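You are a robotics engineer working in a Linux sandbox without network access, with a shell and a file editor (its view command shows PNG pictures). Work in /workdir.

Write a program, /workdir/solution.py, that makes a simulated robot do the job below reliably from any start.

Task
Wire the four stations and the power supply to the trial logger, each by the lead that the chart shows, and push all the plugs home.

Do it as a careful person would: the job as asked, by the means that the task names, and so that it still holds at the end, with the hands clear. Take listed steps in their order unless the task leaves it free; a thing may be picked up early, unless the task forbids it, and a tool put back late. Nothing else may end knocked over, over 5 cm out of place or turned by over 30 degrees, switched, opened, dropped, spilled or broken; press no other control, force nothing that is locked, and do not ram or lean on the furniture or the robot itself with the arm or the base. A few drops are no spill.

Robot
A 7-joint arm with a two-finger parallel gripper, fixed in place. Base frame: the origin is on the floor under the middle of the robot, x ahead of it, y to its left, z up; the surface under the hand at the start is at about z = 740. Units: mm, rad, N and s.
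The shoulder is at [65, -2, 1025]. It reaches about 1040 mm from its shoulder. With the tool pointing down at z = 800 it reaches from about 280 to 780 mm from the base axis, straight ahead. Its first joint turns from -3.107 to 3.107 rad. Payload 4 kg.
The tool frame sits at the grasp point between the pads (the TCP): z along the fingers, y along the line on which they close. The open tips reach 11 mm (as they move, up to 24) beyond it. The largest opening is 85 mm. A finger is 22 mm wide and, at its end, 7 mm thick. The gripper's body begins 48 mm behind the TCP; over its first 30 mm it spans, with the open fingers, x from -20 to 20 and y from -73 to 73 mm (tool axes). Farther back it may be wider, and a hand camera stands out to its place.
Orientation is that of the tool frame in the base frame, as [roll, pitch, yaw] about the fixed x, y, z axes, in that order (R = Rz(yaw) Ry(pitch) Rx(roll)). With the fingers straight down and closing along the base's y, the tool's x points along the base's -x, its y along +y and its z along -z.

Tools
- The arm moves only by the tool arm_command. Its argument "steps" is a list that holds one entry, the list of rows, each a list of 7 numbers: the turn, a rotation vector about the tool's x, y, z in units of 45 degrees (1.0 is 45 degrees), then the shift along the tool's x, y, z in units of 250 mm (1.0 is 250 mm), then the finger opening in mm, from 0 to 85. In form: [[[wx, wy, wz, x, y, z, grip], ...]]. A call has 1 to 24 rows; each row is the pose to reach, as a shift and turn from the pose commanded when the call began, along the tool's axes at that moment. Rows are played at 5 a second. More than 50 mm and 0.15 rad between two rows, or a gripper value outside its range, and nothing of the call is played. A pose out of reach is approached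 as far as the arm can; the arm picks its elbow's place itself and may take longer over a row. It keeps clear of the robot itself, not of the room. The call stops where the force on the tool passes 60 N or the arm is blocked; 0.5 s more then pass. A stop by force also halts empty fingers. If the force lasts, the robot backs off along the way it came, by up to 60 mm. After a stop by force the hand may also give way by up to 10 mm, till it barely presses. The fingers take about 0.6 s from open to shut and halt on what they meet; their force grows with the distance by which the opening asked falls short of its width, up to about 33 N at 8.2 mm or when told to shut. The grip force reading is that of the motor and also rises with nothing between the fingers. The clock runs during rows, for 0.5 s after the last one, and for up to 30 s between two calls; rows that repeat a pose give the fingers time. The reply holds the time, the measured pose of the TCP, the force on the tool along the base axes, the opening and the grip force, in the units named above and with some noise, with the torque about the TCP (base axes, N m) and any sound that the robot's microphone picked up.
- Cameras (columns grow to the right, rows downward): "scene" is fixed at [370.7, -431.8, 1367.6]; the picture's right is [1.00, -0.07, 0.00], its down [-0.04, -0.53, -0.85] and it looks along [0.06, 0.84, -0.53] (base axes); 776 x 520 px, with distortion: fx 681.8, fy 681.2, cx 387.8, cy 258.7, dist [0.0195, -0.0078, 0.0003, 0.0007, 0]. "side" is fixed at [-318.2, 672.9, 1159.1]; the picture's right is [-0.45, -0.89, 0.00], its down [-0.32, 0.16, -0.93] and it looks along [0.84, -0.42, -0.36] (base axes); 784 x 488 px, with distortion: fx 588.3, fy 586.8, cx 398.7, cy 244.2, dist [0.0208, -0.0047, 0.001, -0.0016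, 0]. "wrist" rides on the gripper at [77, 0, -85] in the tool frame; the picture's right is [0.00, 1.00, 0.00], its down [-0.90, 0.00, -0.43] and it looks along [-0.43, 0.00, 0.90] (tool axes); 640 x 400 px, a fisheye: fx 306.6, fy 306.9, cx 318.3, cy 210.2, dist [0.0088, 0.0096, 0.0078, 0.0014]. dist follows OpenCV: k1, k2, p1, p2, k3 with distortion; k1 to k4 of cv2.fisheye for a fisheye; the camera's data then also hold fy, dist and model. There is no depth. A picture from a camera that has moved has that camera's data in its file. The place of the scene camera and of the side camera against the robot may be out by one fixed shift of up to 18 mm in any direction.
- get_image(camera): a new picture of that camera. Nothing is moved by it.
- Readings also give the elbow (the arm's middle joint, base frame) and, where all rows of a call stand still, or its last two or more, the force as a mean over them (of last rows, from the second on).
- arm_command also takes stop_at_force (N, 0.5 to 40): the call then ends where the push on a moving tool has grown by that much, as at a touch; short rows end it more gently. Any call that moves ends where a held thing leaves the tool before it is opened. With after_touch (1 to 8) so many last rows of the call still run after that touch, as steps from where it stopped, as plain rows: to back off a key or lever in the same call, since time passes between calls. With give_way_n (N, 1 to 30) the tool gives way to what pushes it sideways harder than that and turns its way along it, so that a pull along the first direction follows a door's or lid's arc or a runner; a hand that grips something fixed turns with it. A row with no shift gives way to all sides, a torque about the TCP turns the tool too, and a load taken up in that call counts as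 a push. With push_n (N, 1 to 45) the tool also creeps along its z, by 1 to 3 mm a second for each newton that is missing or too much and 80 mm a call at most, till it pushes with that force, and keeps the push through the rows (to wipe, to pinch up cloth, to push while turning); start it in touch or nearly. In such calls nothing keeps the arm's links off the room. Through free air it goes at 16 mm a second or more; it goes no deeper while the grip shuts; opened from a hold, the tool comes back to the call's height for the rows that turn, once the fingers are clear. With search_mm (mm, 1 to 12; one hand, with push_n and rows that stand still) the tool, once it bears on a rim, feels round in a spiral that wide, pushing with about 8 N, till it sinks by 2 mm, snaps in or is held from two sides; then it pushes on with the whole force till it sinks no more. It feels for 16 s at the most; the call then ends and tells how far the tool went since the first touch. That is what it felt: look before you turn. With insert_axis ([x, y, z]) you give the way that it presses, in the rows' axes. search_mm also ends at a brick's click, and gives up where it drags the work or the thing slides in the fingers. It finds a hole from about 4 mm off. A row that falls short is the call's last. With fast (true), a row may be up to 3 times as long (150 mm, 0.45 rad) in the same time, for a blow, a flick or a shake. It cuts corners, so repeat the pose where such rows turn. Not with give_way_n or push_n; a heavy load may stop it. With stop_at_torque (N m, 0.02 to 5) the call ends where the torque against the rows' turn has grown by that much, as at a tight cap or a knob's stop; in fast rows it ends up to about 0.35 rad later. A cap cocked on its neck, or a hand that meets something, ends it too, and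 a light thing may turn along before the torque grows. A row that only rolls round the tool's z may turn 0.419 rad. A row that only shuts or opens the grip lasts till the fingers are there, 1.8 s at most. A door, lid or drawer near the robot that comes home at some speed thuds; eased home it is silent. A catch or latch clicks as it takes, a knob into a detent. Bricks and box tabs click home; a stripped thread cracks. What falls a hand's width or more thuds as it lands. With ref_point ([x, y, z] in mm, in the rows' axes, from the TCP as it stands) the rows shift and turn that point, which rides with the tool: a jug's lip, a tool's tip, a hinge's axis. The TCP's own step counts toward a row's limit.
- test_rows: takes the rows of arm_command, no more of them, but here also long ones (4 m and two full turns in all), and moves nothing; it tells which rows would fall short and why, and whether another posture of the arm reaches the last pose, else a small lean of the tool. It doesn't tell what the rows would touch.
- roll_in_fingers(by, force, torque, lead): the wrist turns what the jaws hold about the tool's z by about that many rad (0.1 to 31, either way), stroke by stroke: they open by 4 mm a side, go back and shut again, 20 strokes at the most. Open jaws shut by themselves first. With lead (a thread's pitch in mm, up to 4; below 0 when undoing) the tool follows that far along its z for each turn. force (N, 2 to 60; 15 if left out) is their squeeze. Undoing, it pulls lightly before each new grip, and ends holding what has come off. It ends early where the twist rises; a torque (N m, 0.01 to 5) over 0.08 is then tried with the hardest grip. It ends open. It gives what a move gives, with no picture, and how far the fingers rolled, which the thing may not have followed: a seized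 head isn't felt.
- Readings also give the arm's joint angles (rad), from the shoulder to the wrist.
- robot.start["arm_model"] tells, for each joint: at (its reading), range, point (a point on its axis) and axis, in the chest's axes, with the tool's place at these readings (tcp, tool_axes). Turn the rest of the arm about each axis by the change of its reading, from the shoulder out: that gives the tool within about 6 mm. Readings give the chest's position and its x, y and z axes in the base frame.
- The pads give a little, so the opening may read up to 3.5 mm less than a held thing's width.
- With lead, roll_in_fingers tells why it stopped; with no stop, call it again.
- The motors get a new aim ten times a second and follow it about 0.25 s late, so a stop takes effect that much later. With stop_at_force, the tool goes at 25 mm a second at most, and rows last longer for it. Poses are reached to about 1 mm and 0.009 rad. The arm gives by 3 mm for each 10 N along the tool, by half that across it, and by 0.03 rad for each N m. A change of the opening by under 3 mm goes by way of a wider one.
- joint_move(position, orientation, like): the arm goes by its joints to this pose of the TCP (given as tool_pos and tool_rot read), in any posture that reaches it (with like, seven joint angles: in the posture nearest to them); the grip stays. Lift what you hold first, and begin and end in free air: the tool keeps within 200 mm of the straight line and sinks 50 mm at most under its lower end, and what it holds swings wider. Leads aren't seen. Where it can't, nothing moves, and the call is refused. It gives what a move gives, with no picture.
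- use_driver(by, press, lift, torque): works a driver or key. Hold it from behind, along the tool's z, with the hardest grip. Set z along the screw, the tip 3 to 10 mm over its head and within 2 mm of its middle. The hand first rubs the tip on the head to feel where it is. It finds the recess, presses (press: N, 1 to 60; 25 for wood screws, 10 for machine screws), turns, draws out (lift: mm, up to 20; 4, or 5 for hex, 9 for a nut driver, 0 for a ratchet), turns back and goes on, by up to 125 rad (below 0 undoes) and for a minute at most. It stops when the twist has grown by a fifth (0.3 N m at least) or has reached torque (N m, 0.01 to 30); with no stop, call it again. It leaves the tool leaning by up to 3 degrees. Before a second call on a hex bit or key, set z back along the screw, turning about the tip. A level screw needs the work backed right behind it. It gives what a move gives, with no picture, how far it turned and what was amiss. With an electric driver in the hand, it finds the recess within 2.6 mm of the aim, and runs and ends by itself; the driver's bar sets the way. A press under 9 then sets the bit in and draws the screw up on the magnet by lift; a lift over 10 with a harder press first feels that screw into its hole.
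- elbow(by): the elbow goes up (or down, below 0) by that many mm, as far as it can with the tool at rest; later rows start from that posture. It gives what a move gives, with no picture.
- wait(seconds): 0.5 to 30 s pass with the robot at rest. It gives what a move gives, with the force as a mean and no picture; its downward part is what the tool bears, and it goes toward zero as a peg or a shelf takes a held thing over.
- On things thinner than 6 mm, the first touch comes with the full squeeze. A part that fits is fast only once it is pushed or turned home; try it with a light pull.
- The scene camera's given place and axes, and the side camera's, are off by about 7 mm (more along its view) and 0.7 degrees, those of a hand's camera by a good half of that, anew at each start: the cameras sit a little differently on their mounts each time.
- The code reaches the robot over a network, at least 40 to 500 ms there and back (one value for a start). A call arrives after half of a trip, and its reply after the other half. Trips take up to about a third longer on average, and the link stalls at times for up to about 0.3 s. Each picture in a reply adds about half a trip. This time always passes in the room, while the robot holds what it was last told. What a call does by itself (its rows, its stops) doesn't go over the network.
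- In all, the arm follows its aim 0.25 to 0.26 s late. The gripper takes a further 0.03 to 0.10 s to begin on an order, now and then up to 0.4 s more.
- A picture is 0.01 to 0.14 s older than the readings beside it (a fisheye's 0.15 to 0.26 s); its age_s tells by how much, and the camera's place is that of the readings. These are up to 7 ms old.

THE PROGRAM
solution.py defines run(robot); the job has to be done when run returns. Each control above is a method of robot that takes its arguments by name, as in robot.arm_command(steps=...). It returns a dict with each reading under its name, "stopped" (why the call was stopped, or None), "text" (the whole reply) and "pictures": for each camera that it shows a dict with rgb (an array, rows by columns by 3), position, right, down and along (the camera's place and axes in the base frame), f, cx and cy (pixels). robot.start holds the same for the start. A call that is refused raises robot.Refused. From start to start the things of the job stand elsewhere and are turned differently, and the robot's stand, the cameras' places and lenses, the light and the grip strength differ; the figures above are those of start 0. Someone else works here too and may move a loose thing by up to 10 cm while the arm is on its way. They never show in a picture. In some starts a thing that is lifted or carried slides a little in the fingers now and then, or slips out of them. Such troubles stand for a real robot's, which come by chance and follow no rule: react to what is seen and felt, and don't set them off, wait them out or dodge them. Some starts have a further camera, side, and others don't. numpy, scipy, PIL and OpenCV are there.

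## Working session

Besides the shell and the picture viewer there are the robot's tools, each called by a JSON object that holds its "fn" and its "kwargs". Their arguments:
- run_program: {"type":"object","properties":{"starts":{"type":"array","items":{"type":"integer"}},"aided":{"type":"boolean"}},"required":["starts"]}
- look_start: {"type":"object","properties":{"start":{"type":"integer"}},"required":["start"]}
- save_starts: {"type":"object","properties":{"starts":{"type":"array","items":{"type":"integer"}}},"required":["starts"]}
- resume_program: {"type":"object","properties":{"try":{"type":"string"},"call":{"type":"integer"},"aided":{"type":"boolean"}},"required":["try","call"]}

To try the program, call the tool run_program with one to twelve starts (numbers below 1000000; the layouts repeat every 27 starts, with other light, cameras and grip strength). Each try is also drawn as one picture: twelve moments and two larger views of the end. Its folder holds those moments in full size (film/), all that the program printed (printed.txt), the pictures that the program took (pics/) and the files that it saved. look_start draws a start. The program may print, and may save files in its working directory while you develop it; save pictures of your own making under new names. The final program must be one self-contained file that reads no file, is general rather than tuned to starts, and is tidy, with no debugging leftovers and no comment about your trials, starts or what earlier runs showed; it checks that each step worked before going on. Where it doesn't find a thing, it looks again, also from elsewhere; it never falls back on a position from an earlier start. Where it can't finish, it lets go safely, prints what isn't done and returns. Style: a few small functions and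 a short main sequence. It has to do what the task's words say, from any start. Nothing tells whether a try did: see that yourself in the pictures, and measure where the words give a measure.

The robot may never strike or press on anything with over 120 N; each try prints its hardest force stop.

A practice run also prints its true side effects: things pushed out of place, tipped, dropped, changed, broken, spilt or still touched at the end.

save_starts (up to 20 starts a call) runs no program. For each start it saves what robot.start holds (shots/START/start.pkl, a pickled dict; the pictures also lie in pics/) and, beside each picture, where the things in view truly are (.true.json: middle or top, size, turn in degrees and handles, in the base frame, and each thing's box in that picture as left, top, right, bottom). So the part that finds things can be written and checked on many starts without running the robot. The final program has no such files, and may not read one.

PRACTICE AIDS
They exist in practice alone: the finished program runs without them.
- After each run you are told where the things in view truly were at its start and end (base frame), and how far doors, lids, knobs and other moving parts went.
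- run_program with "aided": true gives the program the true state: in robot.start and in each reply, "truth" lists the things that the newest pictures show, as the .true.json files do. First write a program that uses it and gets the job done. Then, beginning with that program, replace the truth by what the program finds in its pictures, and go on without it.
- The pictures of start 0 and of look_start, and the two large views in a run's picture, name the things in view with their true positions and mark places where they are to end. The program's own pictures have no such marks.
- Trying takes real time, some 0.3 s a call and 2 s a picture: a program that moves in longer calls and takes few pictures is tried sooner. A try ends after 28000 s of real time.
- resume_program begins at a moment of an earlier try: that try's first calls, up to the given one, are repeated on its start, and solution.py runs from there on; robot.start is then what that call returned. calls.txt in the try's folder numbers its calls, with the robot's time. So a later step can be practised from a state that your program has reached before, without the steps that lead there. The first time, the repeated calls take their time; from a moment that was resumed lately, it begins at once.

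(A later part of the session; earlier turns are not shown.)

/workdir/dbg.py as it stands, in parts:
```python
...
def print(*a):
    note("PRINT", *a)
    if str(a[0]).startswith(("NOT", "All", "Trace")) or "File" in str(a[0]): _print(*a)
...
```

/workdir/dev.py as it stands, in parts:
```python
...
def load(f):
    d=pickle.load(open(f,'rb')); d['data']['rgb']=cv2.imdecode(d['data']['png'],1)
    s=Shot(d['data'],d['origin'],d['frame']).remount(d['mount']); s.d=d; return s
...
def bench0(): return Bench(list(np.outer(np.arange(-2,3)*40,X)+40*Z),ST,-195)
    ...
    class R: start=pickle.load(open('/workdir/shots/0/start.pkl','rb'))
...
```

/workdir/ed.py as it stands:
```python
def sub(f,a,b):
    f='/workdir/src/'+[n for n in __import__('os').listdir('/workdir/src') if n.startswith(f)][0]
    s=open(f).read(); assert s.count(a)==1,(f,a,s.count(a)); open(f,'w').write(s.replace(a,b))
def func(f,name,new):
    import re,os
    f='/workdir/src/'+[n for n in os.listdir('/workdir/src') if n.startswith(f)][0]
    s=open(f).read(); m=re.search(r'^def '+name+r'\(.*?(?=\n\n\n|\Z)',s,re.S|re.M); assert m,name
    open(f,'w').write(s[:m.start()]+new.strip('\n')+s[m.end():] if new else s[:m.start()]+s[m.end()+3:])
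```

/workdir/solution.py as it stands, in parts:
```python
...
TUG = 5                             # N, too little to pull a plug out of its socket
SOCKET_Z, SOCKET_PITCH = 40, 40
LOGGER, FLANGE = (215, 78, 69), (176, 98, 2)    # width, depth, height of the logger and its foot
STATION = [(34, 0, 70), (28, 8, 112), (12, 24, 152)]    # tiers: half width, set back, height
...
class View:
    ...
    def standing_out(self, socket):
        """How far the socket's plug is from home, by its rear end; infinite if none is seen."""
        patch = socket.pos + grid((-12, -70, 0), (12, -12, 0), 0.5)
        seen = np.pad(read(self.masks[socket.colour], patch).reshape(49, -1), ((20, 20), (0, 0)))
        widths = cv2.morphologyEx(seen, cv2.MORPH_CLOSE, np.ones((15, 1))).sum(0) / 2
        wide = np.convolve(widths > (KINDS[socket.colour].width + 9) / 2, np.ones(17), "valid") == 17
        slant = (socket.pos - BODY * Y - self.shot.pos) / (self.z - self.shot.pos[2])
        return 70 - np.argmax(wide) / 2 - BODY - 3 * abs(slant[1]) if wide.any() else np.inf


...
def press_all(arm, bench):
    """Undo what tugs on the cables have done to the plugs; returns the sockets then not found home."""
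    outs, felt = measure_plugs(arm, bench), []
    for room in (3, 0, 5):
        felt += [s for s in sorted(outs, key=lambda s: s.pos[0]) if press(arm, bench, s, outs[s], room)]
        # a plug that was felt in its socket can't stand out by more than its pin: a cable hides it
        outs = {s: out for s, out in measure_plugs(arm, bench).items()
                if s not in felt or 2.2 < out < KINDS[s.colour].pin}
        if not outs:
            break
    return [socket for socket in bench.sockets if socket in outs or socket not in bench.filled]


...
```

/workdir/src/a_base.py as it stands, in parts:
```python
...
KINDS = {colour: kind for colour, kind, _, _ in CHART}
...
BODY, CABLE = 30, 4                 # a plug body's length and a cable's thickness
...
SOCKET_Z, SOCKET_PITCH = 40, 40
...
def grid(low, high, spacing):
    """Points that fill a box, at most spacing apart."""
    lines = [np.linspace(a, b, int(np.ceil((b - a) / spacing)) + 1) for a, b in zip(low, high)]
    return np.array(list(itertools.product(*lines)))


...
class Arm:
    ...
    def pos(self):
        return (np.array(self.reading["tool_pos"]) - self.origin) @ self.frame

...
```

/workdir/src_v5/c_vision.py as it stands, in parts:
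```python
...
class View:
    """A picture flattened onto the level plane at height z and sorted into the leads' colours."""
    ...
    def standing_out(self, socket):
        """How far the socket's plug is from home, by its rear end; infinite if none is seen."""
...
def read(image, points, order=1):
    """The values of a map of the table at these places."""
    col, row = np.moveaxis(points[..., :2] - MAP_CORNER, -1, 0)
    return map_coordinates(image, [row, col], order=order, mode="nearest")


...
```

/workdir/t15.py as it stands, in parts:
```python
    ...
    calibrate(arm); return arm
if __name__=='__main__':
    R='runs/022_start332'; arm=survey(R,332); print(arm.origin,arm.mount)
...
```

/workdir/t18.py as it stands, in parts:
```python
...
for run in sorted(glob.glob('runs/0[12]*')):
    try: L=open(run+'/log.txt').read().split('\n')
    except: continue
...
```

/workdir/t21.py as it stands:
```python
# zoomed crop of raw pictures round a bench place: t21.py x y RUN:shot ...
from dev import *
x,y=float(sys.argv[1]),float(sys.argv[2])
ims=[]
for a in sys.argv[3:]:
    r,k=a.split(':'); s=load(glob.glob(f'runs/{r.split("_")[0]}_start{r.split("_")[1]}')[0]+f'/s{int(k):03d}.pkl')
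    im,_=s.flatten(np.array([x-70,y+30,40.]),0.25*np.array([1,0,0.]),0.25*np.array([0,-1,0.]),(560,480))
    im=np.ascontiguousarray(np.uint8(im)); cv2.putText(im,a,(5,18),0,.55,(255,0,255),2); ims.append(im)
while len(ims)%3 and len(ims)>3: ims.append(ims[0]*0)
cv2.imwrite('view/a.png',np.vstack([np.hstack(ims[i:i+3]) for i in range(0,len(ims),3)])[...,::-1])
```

View /workdir/runs/029_start471/film.png

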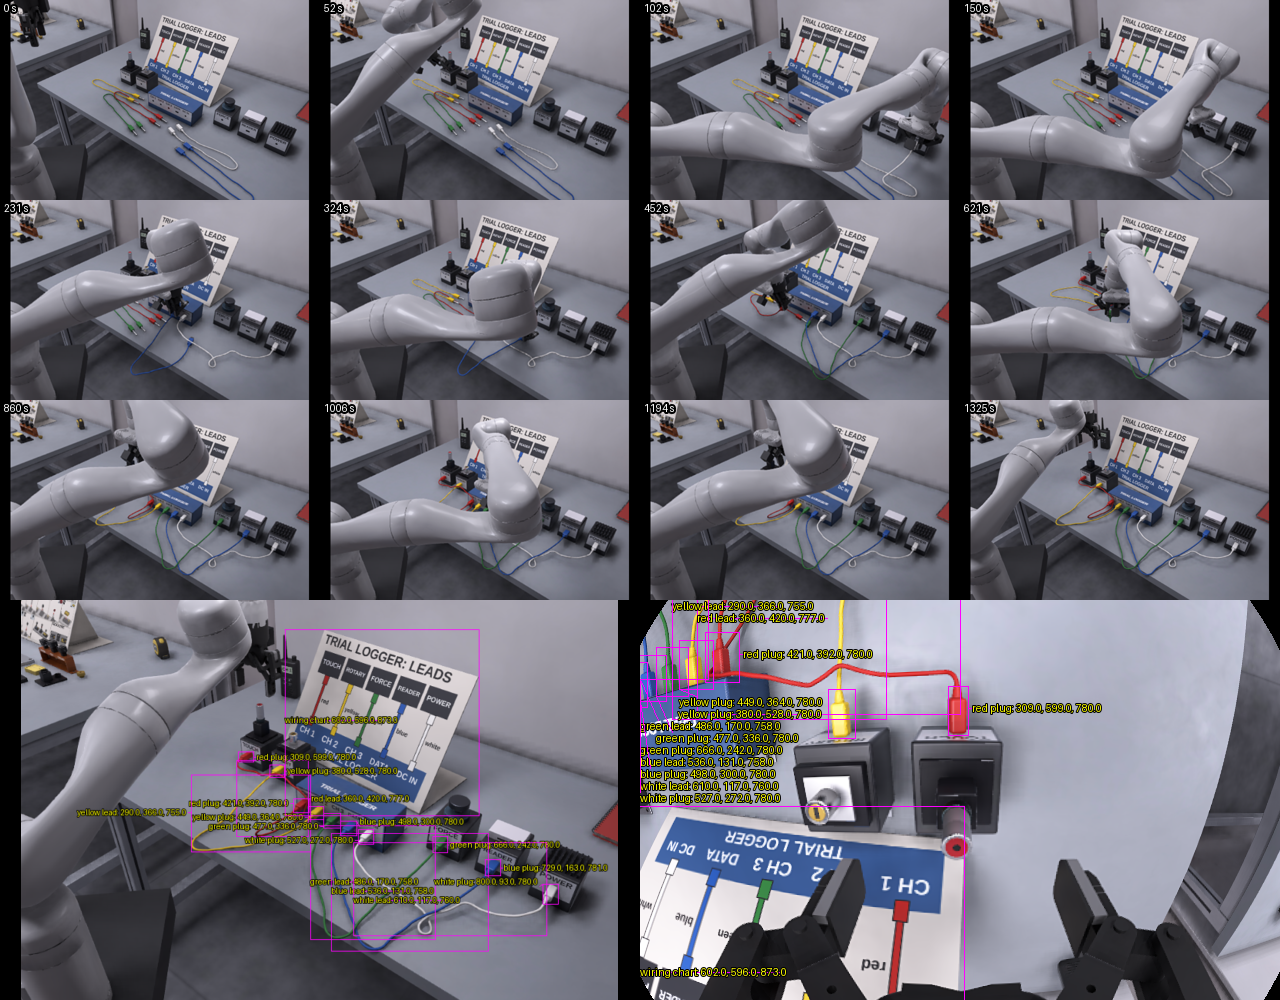

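```bash
cd /workdir && python3 t21.py -80 0 029_471:58 029_471:59 029_471:82 && python3 sm.py runs/029_start471 1100 1330 | grep -E "GRIP|push|set_grip<pick"
```

```text
GRIP [-80.3 -31.5 60.5] (90, np.float64(15.0), 0) [-2.1 -0. 22. ] False 0.2 14.6
set_grip<pick<press t1163 p[-80.7 -31.9 58.7] a[89.7 14.7 0.2] F[1.4 -0.5 0.1] gap 14.3 
move<push<press<press_all t1165 p[-81.4 -31. 58.8] a[89.5 14.2 0.6] F[3. 0.8 -0.5] gap 13.8 STOP 5: force; the commanded pos
GRIP [-80.3 -32.5 60.5] (90, np.float64(15.0), 0) [-2.1 -0. 22. ] False 0.2 19.6
set_grip<pick<press t1259 p[-79.9 -32.5 61. ] a[90.3 15. 0.1] F[-1.9 -0.4 1.2] gap 14.2 
move<push<press<press_all t1260 p[-79.9 -32.1 60.7] a[90.7 14.3 0.1] F[-2.9 0.1 -0.3] gap 14.2 STOP 5: force; the commanded pos
```

View /workdir/view/a.png

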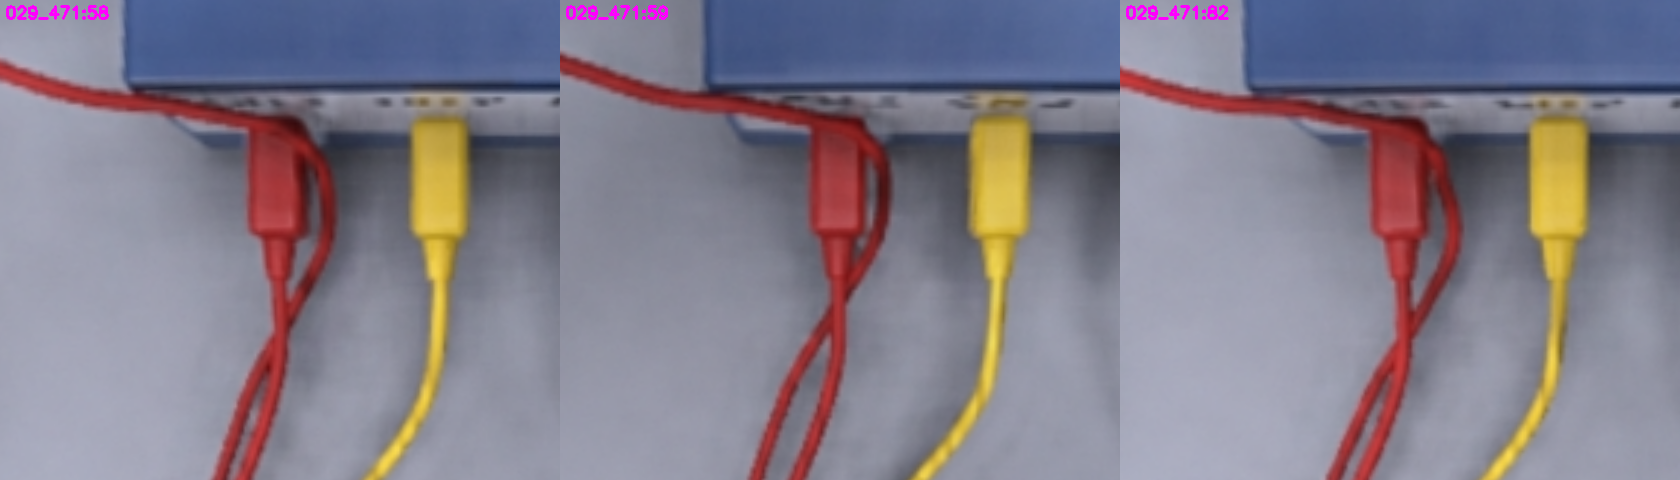

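```bash
cd /workdir && cat dev.py; cat t20.py | head -30
```

```text
import pickle,json,glob,os,sys
exec(''.join(open(f).read() for f in sorted(glob.glob('/workdir/src/*.py'))))
np.set_printoptions(precision=1,suppress=True,linewidth=200)
def load(f):
    d=pickle.load(open(f,'rb')); d['data']['rgb']=cv2.imdecode(d['data']['png'],1)
    s=Shot(d['data'],d['origin'],d['frame']).remount(d['mount']); s.d=d; return s
def truth_plugs(things,origin,frame):
    out=[]
    things=things['things'] if isinstance(things,dict) else things
    for t in things or []:
        if t['name'].endswith(' plug'):
            h=t['yaw']+90; c=np.array(t['centre'])-(t['size'][2]/2-25)*turned(h)[:,0]
            out.append((t['name'][:-5],(c-origin)@frame,wrap(h-np.degrees(np.arctan2(frame[1,0],frame[0,0])))))
    return out
LG=pickle.load(open('/workdir/lg.pkl','rb'))
def layout(i):
    o=np.r_[LG[i%27][0],740]; fr=turned(-45); P={}
    for f in glob.glob(f'/workdir/shots/{i}/pics/*.true.json'):
        for c,p,h in truth_plugs(json.load(open(f)),o,fr): P[c,tuple(p.round())]=(c,p,h)
    return o,fr,sorted(P.values(),key=lambda p:(p[0],p[1][1]))
ST=[np.array([x,67,40.]) for x in (-305,-205,200,300,400)]
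COL=dict(red=(255,0,0),yellow=(255,255,0),green=(0,255,0),blue=(60,90,255),white=(255,255,255))
def paint(v,plugs=()):
    rgb,_=v.shot.flatten(np.r_[MAP_CORNER,v.z],X,Y,MAP_SIZE)
    m=sum(v.masks[c][...,None]*COL[c] for c in COL).clip(0,255).astype(np.uint8).copy()
    for p in plugs:
        a=p.pos[:2]-MAP_CORNER; cv2.line(m,tuple(map(int,a)),tuple(map(int,a+40*turned(p.heading)[:2,0])),(255,0,255),1)
    return rgb.astype(np.uint8)[::-1],m[::-1]

def bench0(): return Bench(list(np.outer(np.arange(-2,3)*40,X)+40*Z),ST,-195)
def fake_arm(o,fr,flipped=True):
    class R: start=pickle.load(open('/workdir/shots/0/start.pkl','rb'))
    a=Arm(R); a.origin,a.frame=o,fr; a.reading=dict(a.reading); a.reading['joint angles']=[0,0,0,0,0,-1 if flipped else 1,0]; return a
def state(a):
    r,k=a.split(':'); R=f'/workdir/runs/{r.split("_")[0]}_start{r.split("_")[1]}'
    d=pickle.load(open(f'{R}/b{int(k):03d}.pkl','rb')); b=bench0(); b.edge=d['edge']
    b.filled={s for s in b.sockets if s.name in [f[0] for f in d['filled']]}
    b.loose=[Plug(*p) for p in d['loose']]; p=b.loose[0]
    b.cables={c:np.float32(cv2.imdecode(v,0))/255 for c,v in d['cables'].items()}
    b.map_heights(without=p)
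    return fake_arm(d['origin'],d['frame'],d['flipped']),b,p
# white mask beside the flattened picture: t20.py RUN:shot ...
from dev import *
ims=[]; b=bench0()
for a in sys.argv[1:]:
    r,k=a.split(':'); s=load(f'runs/{r.split("_")[0]}_start{r.split("_")[1]}/s{int(k):03d}.pkl')
    v=View(s,b,3); P=v.plugs('white'); rgb,m=paint(v,P)
    print(a,s.d['who'][:20],s.pos.round(),[(tuple(p.pos[:2].round()),round(p.heading),round(p.score,2)) for p in distinct(P)])
    crop=lambda im:im[600-300:600-50,560:1000]
    im=np.ascontiguousarray(np.vstack([crop(rgb),crop(m)])); cv2.putText(im,a,(5,18),0,.55,(255,0,255),2); ims.append(im)
while len(ims)%4: ims.append(ims[0]*0)
cv2.imwrite('view/a.png',np.vstack([np.hstack(ims[i:i+4]) for i in range(0,len(ims),4)])[...,::-1])
```

```bash
cd /workdir && cat > t23.py <<'EOF'
# old and new standing_out on the saved final views
from dev import *
import re
from multiprocessing import Pool
cv2.setNumThreads(1)
def new(self, socket):
    width, patch = KINDS[socket.colour].width, socket.pos + grid((-12, -70, 0), (12, -12, 0), 0.5)
    seen = read(self.masks[socket.colour], patch).reshape(49, -1)
    left = np.convolve(seen.sum(1), np.ones(2 * width), "valid").argmax()
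    strip = np.pad(seen[left:left + 2 * width], ((20, 20), (0, 0)))
    widths = cv2.morphologyEx(strip, cv2.MORPH_CLOSE, np.ones((15, 1))).sum(0) / 2
    wide = np.convolve(widths > (width + 9) / 2, np.ones(17), "valid") == 17
    slant = (socket.pos - BODY * Y - self.shot.pos) / (self.z - self.shot.pos[2])
    return 70 - np.argmax(wide) / 2 - BODY - 3 * abs(slant[1]) if wide.any() else np.inf
def job(R):
    L=open(R+'/log.txt').read().split('\n'); out=[]
    d=pickle.load(open(sorted(glob.glob(R+'/b*.pkl'))[-1],'rb')); P={f[0]:f[2] for f in d['filled']}
    b=bench0(); b.edge=d['edge']; b.sockets=[s._replace(pos=P.get(s.name,s.pos)) for s in b.sockets]; b.filled=dict.fromkeys(b.sockets); S={s.name:s for s in b.sockets}
    for l in L:
        if l.startswith('SHOT'): k=int(l.split()[1]); v=None
        if l.startswith('OUT'):
            v=v or View(load(f'{R}/s{k:03d}.pkl'),b,SOCKET_Z); n=' '.join(l.split()[1:-1])
            out.append((R[5:].replace('start','')+f':{k}',n,v.standing_out(S[n]),new(v,S[n])))
    return out
if __name__=='__main__':
    A=sum(Pool(os.cpu_count()).map(job,sorted(glob.glob('runs/02[34789]_start*'))),[])
    o,n=np.array([a[2:] for a in A]).T
    print(len(A),'outside: old',((o<-3)|(o>1)).sum(),'new',((n<-3)|(n>1)).sum(),'above: old',(o>1).sum(),'new',(n>1).sum())
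    f=np.isfinite(o)&np.isfinite(n); print(np.percentile((n-o)[f],[1,5,25,50,75,95,99]))
    for a in A:
        if (a[2]>1)!=(a[3]>1) or (a[2]>1 and abs(a[2]-a[3])>1): print(a[0],a[1],round(a[2],1),round(a[3],1))
EOF
time python3 t23.py 2>&1 | tail -50
```

```text
/workdir/t23.py:29: RuntimeWarning: invalid value encountered in subtract
  f=np.isfinite(o)&np.isfinite(n); print(np.percentile((n-o)[f],[1,5,25,50,75,95,99]))
1348 outside: old 104 new 107 above: old 44 new 30
[-5.8 -0.5  0.   0.   0.   0.   0. ]
024_425:94 CH 3 2.9 0.4
024_425:95 CH 3 2.9 1.4
024_425:112 CH 3 2.9 0.9
024_425:113 CH 3 3.4 1.4
024_425:120 CH 3 2.9 1.4
024_425:121 CH 3 2.9 0.4
024_425:122 CH 3 3.9 2.4
027_412:57 CH 2 39.8 0.3
027_412:64 CH 2 39.3 -0.2
027_412:71 CH 2 39.3 0.3
027_412:78 CH 2 39.3 0.3
028_422:55 CH 2 -8.7 inf
029_471:58 CH 1 9.7 -1.8
029_471:59 CH 1 36.8 -1.7
029_471:66 CH 1 10.8 -1.7
029_471:67 CH 1 6.7 -1.8
029_471:74 CH 1 12.2 -1.8
029_471:75 CH 1 7.7 -1.3
029_471:82 CH 1 11.8 -1.2
029_471:83 CH 1 8.2 -1.8
real	3m22.813s
user	5m48.594s
sys	0m23.287s
```

```bash
cd /workdir && python3 t21.py 0 0 024_425:94 024_425:122 028_422:55
```

```text
(no output)
```

View /workdir/view/a.png

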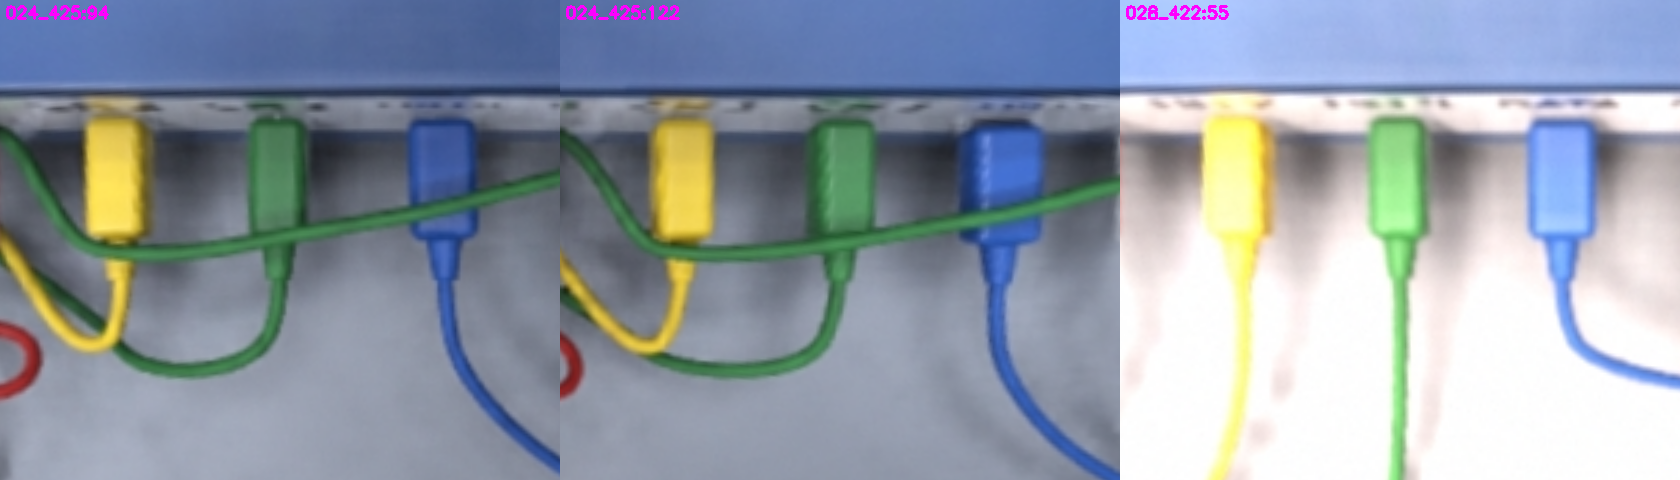

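```bash
cd /workdir && cat > p30.py <<'EOF'
from ed import *
sub('c','''        patch = socket.pos + grid((-12, -70, 0), (12, -12, 0), 0.5)
        seen = np.pad(read(self.masks[socket.colour], patch).reshape(49, -1), ((20, 20), (0, 0)))
        widths = cv2.morphologyEx(seen, cv2.MORPH_CLOSE, np.ones((15, 1))).sum(0) / 2
        wide = np.convolve(widths > (KINDS[socket.colour].width + 9) / 2, np.ones(17), "valid") == 17
''','''        width, patch = KINDS[socket.colour].width, socket.pos + grid((-12, -70, 0), (12, -12, 0), 0.5)
        seen = read(self.masks[socket.colour], patch).reshape(49, -1)
        left = np.convolve(seen.sum(1), np.ones(2 * width), "valid").argmax()
        strip = np.pad(seen[left:left + 2 * width], ((20, 20), (0, 0)))
        widths = cv2.morphologyEx(strip, cv2.MORPH_CLOSE, np.ones((15, 1))).sum(0) / 2
        wide = np.convolve(widths > (width + 9) / 2, np.ones(17), "valid") == 17
''')
sub('e','''                if s not in felt or 2.2 < out < KINDS[s.colour].pin}''','''                if s not in felt or HOME < out < KINDS[s.colour].pin}''')
sub('e','''    return [socket for socket in bench.sockets if socket in outs or socket not in bench.filled]''','''    return [socket for socket in bench.sockets if outs.get(socket, 0) > HOME or socket not in bench.filled]''')
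sub('a','''SOCKET_Z, SOCKET_PITCH = 40, 40
''','''HOME = 2.2                          # a plug that seems to stand out by more is pressed again
SOCKET_Z, SOCKET_PITCH = 40, 40
''')
EOF
python3 p30.py && rm -rf src_v6 && cp -r src src_v6 && cat mk.sh && ./mk.sh src/*.py && awk 'length>110{print FILENAME": "FNR}' solution.py; python3 -m pyflakes solution.py 2>&1 | head; python3 - <<'EOF'
import ast,re
s=open('/workdir/solution.py').read(); t=ast.parse(s)
names=[n.name for n in ast.walk(t) if isinstance(n,(ast.FunctionDef,ast.ClassDef))]
for n in t.body:
    if isinstance(n,ast.Assign):
        names+=[x.id for tt in n.targets for x in ast.walk(tt) if isinstance(x,ast.Name)]
    if isinstance(n,(ast.Import,ast.ImportFrom)): names+=[a.asname or a.name for a in n.names]
print('unused',[n for n in names if len(re.findall(r'\b'+n+r'\b',s))<2])
print([ (n.name,n.end_lineno-n.lineno) for n in ast.walk(t) if isinstance(n,ast.FunctionDef) and n.end_lineno-n.lineno>24])
print(re.findall(r'open\(|pickle|truth|start \d|trial\b.*',s))
EOF
grep -n "#" solution.py | cut -c1-150
```

```text
#!/bin/bash
cd /workdir; (for f in "$@"; do cat $f; done) > solution.py; python3 -m py_compile solution.py && wc -l solution.py
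1197 solution.py
python3.13: No module named pyflakes
unused ['run']
[('calibrate', 27), ('__init__', 28)]
['trial logger.']
25:# offset: the plug in the tool frame; turn: 180 if the hand faces the other way; limp: on the cable;
26:# draw: how far the plug must be drawn back to come out from under wired leads
30:# The chart's columns from left to right: lead, its plugs, station, logger socket.
36:ORDER = ["white", "blue", "green", "red", "yellow"]     # keeps wired cables off the loose plugs
37:BODY, CABLE = 30, 4                 # a plug body's length and a cable's thickness
38:TAIL = 25                           # the cable begins this far behind a plug's middle
39:LEAD, SLACK = 600, 430              # a lead's length, and the span that leaves it slack
40:PUSH = 20                           # N, twice what a socket's detent needs
41:TUG = 5                             # N, too little to pull a plug out of its socket
42:HOME = 2.2                          # a plug that seems to stand out by more is pressed again
44:LOGGER, FLANGE = (215, 78, 69), (176, 98, 2)    # width, depth, height of the logger and its foot
45:STATION = [(34, 0, 70), (28, 8, 112), (12, 24, 152)]    # tiers: half width, set back, height
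46:CHART_FOOT = 220                    # the chart leans back from about here
49:TIP = 23.8                          # the nearly shut fingers end this far beyond the TCP
50:# A finger and its links along the tool's z: z, thickness, half width.
56:CAMERA = np.array([77, 0, -85])     # the hand camera in the tool frame
57:PLAY = 7                            # how much wider than a thing the fingers open for it
58:GRIP_COSTS = [1 / 40, 1 / 30, 1 / 15, 1 / 10]   # of tilt, roll, lift and side step
60:REACH = 724                         # shoulder to wrist, with the elbow still a little bent
61:OVER_CABLES = 105                   # TCP height at which the fingers pass over every cable
62:HUB = np.array([0, -100, 270])      # free air in front of the logger
63:HIDDEN = 0.5                        # the score of a plug known only by its cable
64:SURE = 0.55                         # a plug that matches better than this is seen whole
65:ROUNDS = 60                         # the most plugs that are taken up before giving in
66:PATIENCE = 9                        # after so many tries a plug is fetched by its lead's other end
67:INWARD = 90                         # heading of a plug that points into a socket
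75:# ---------------------------------------------------------------- geometry
112:# ---------------------------------------------------------------- camera
149:# ---------------------------------------------------------------- arm
243:            if attempt % 4 == 3:    # set out from somewhere else
292:        time.sleep(0.7)     # the picture is older than the readings, so the arm must have settled
297:# ---------------------------------------------------------------- logger, stations and sockets
435:# ---------------------------------------------------------------- leads
459:        level = np.ones_like(grey)      # the table's own brightness, place by place
475:        stretch = 1 + 0.7 * slant * kind.height / [BODY, kind.width]    # its sides show too
572:# ---------------------------------------------------------------- what is known of the bench
587:        self.filled = {}        # for each wired socket, the grip and wrist with which its plug went home
701:# ---------------------------------------------------------------- planning
810:        cost += 6 * (twin.pos[1] < min(plug.pos[1], bench.edge + sweep))    # it would go off the table
874:# ---------------------------------------------------------------- looking and handling
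943:        covered = plug._replace(score=HIDDEN)       # it keeps showing from the side, but not from above
985:    if grip.limp:       # it may droop or hang
1012:        if np.linalg.norm(pull) > TUG / 2:      # a cable that hangs on a finger drops off once it is slack
1034:        if pin == JACK.pin and rise > 1.5:      # the long pin points down and would jam
1073:    extra = max(arm.gap - kind.width, 0)        # a plug that lay on an edge has its pin higher up
1158:        # a plug that was felt in its socket can't stand out by more than its pin: a cable hides it
```

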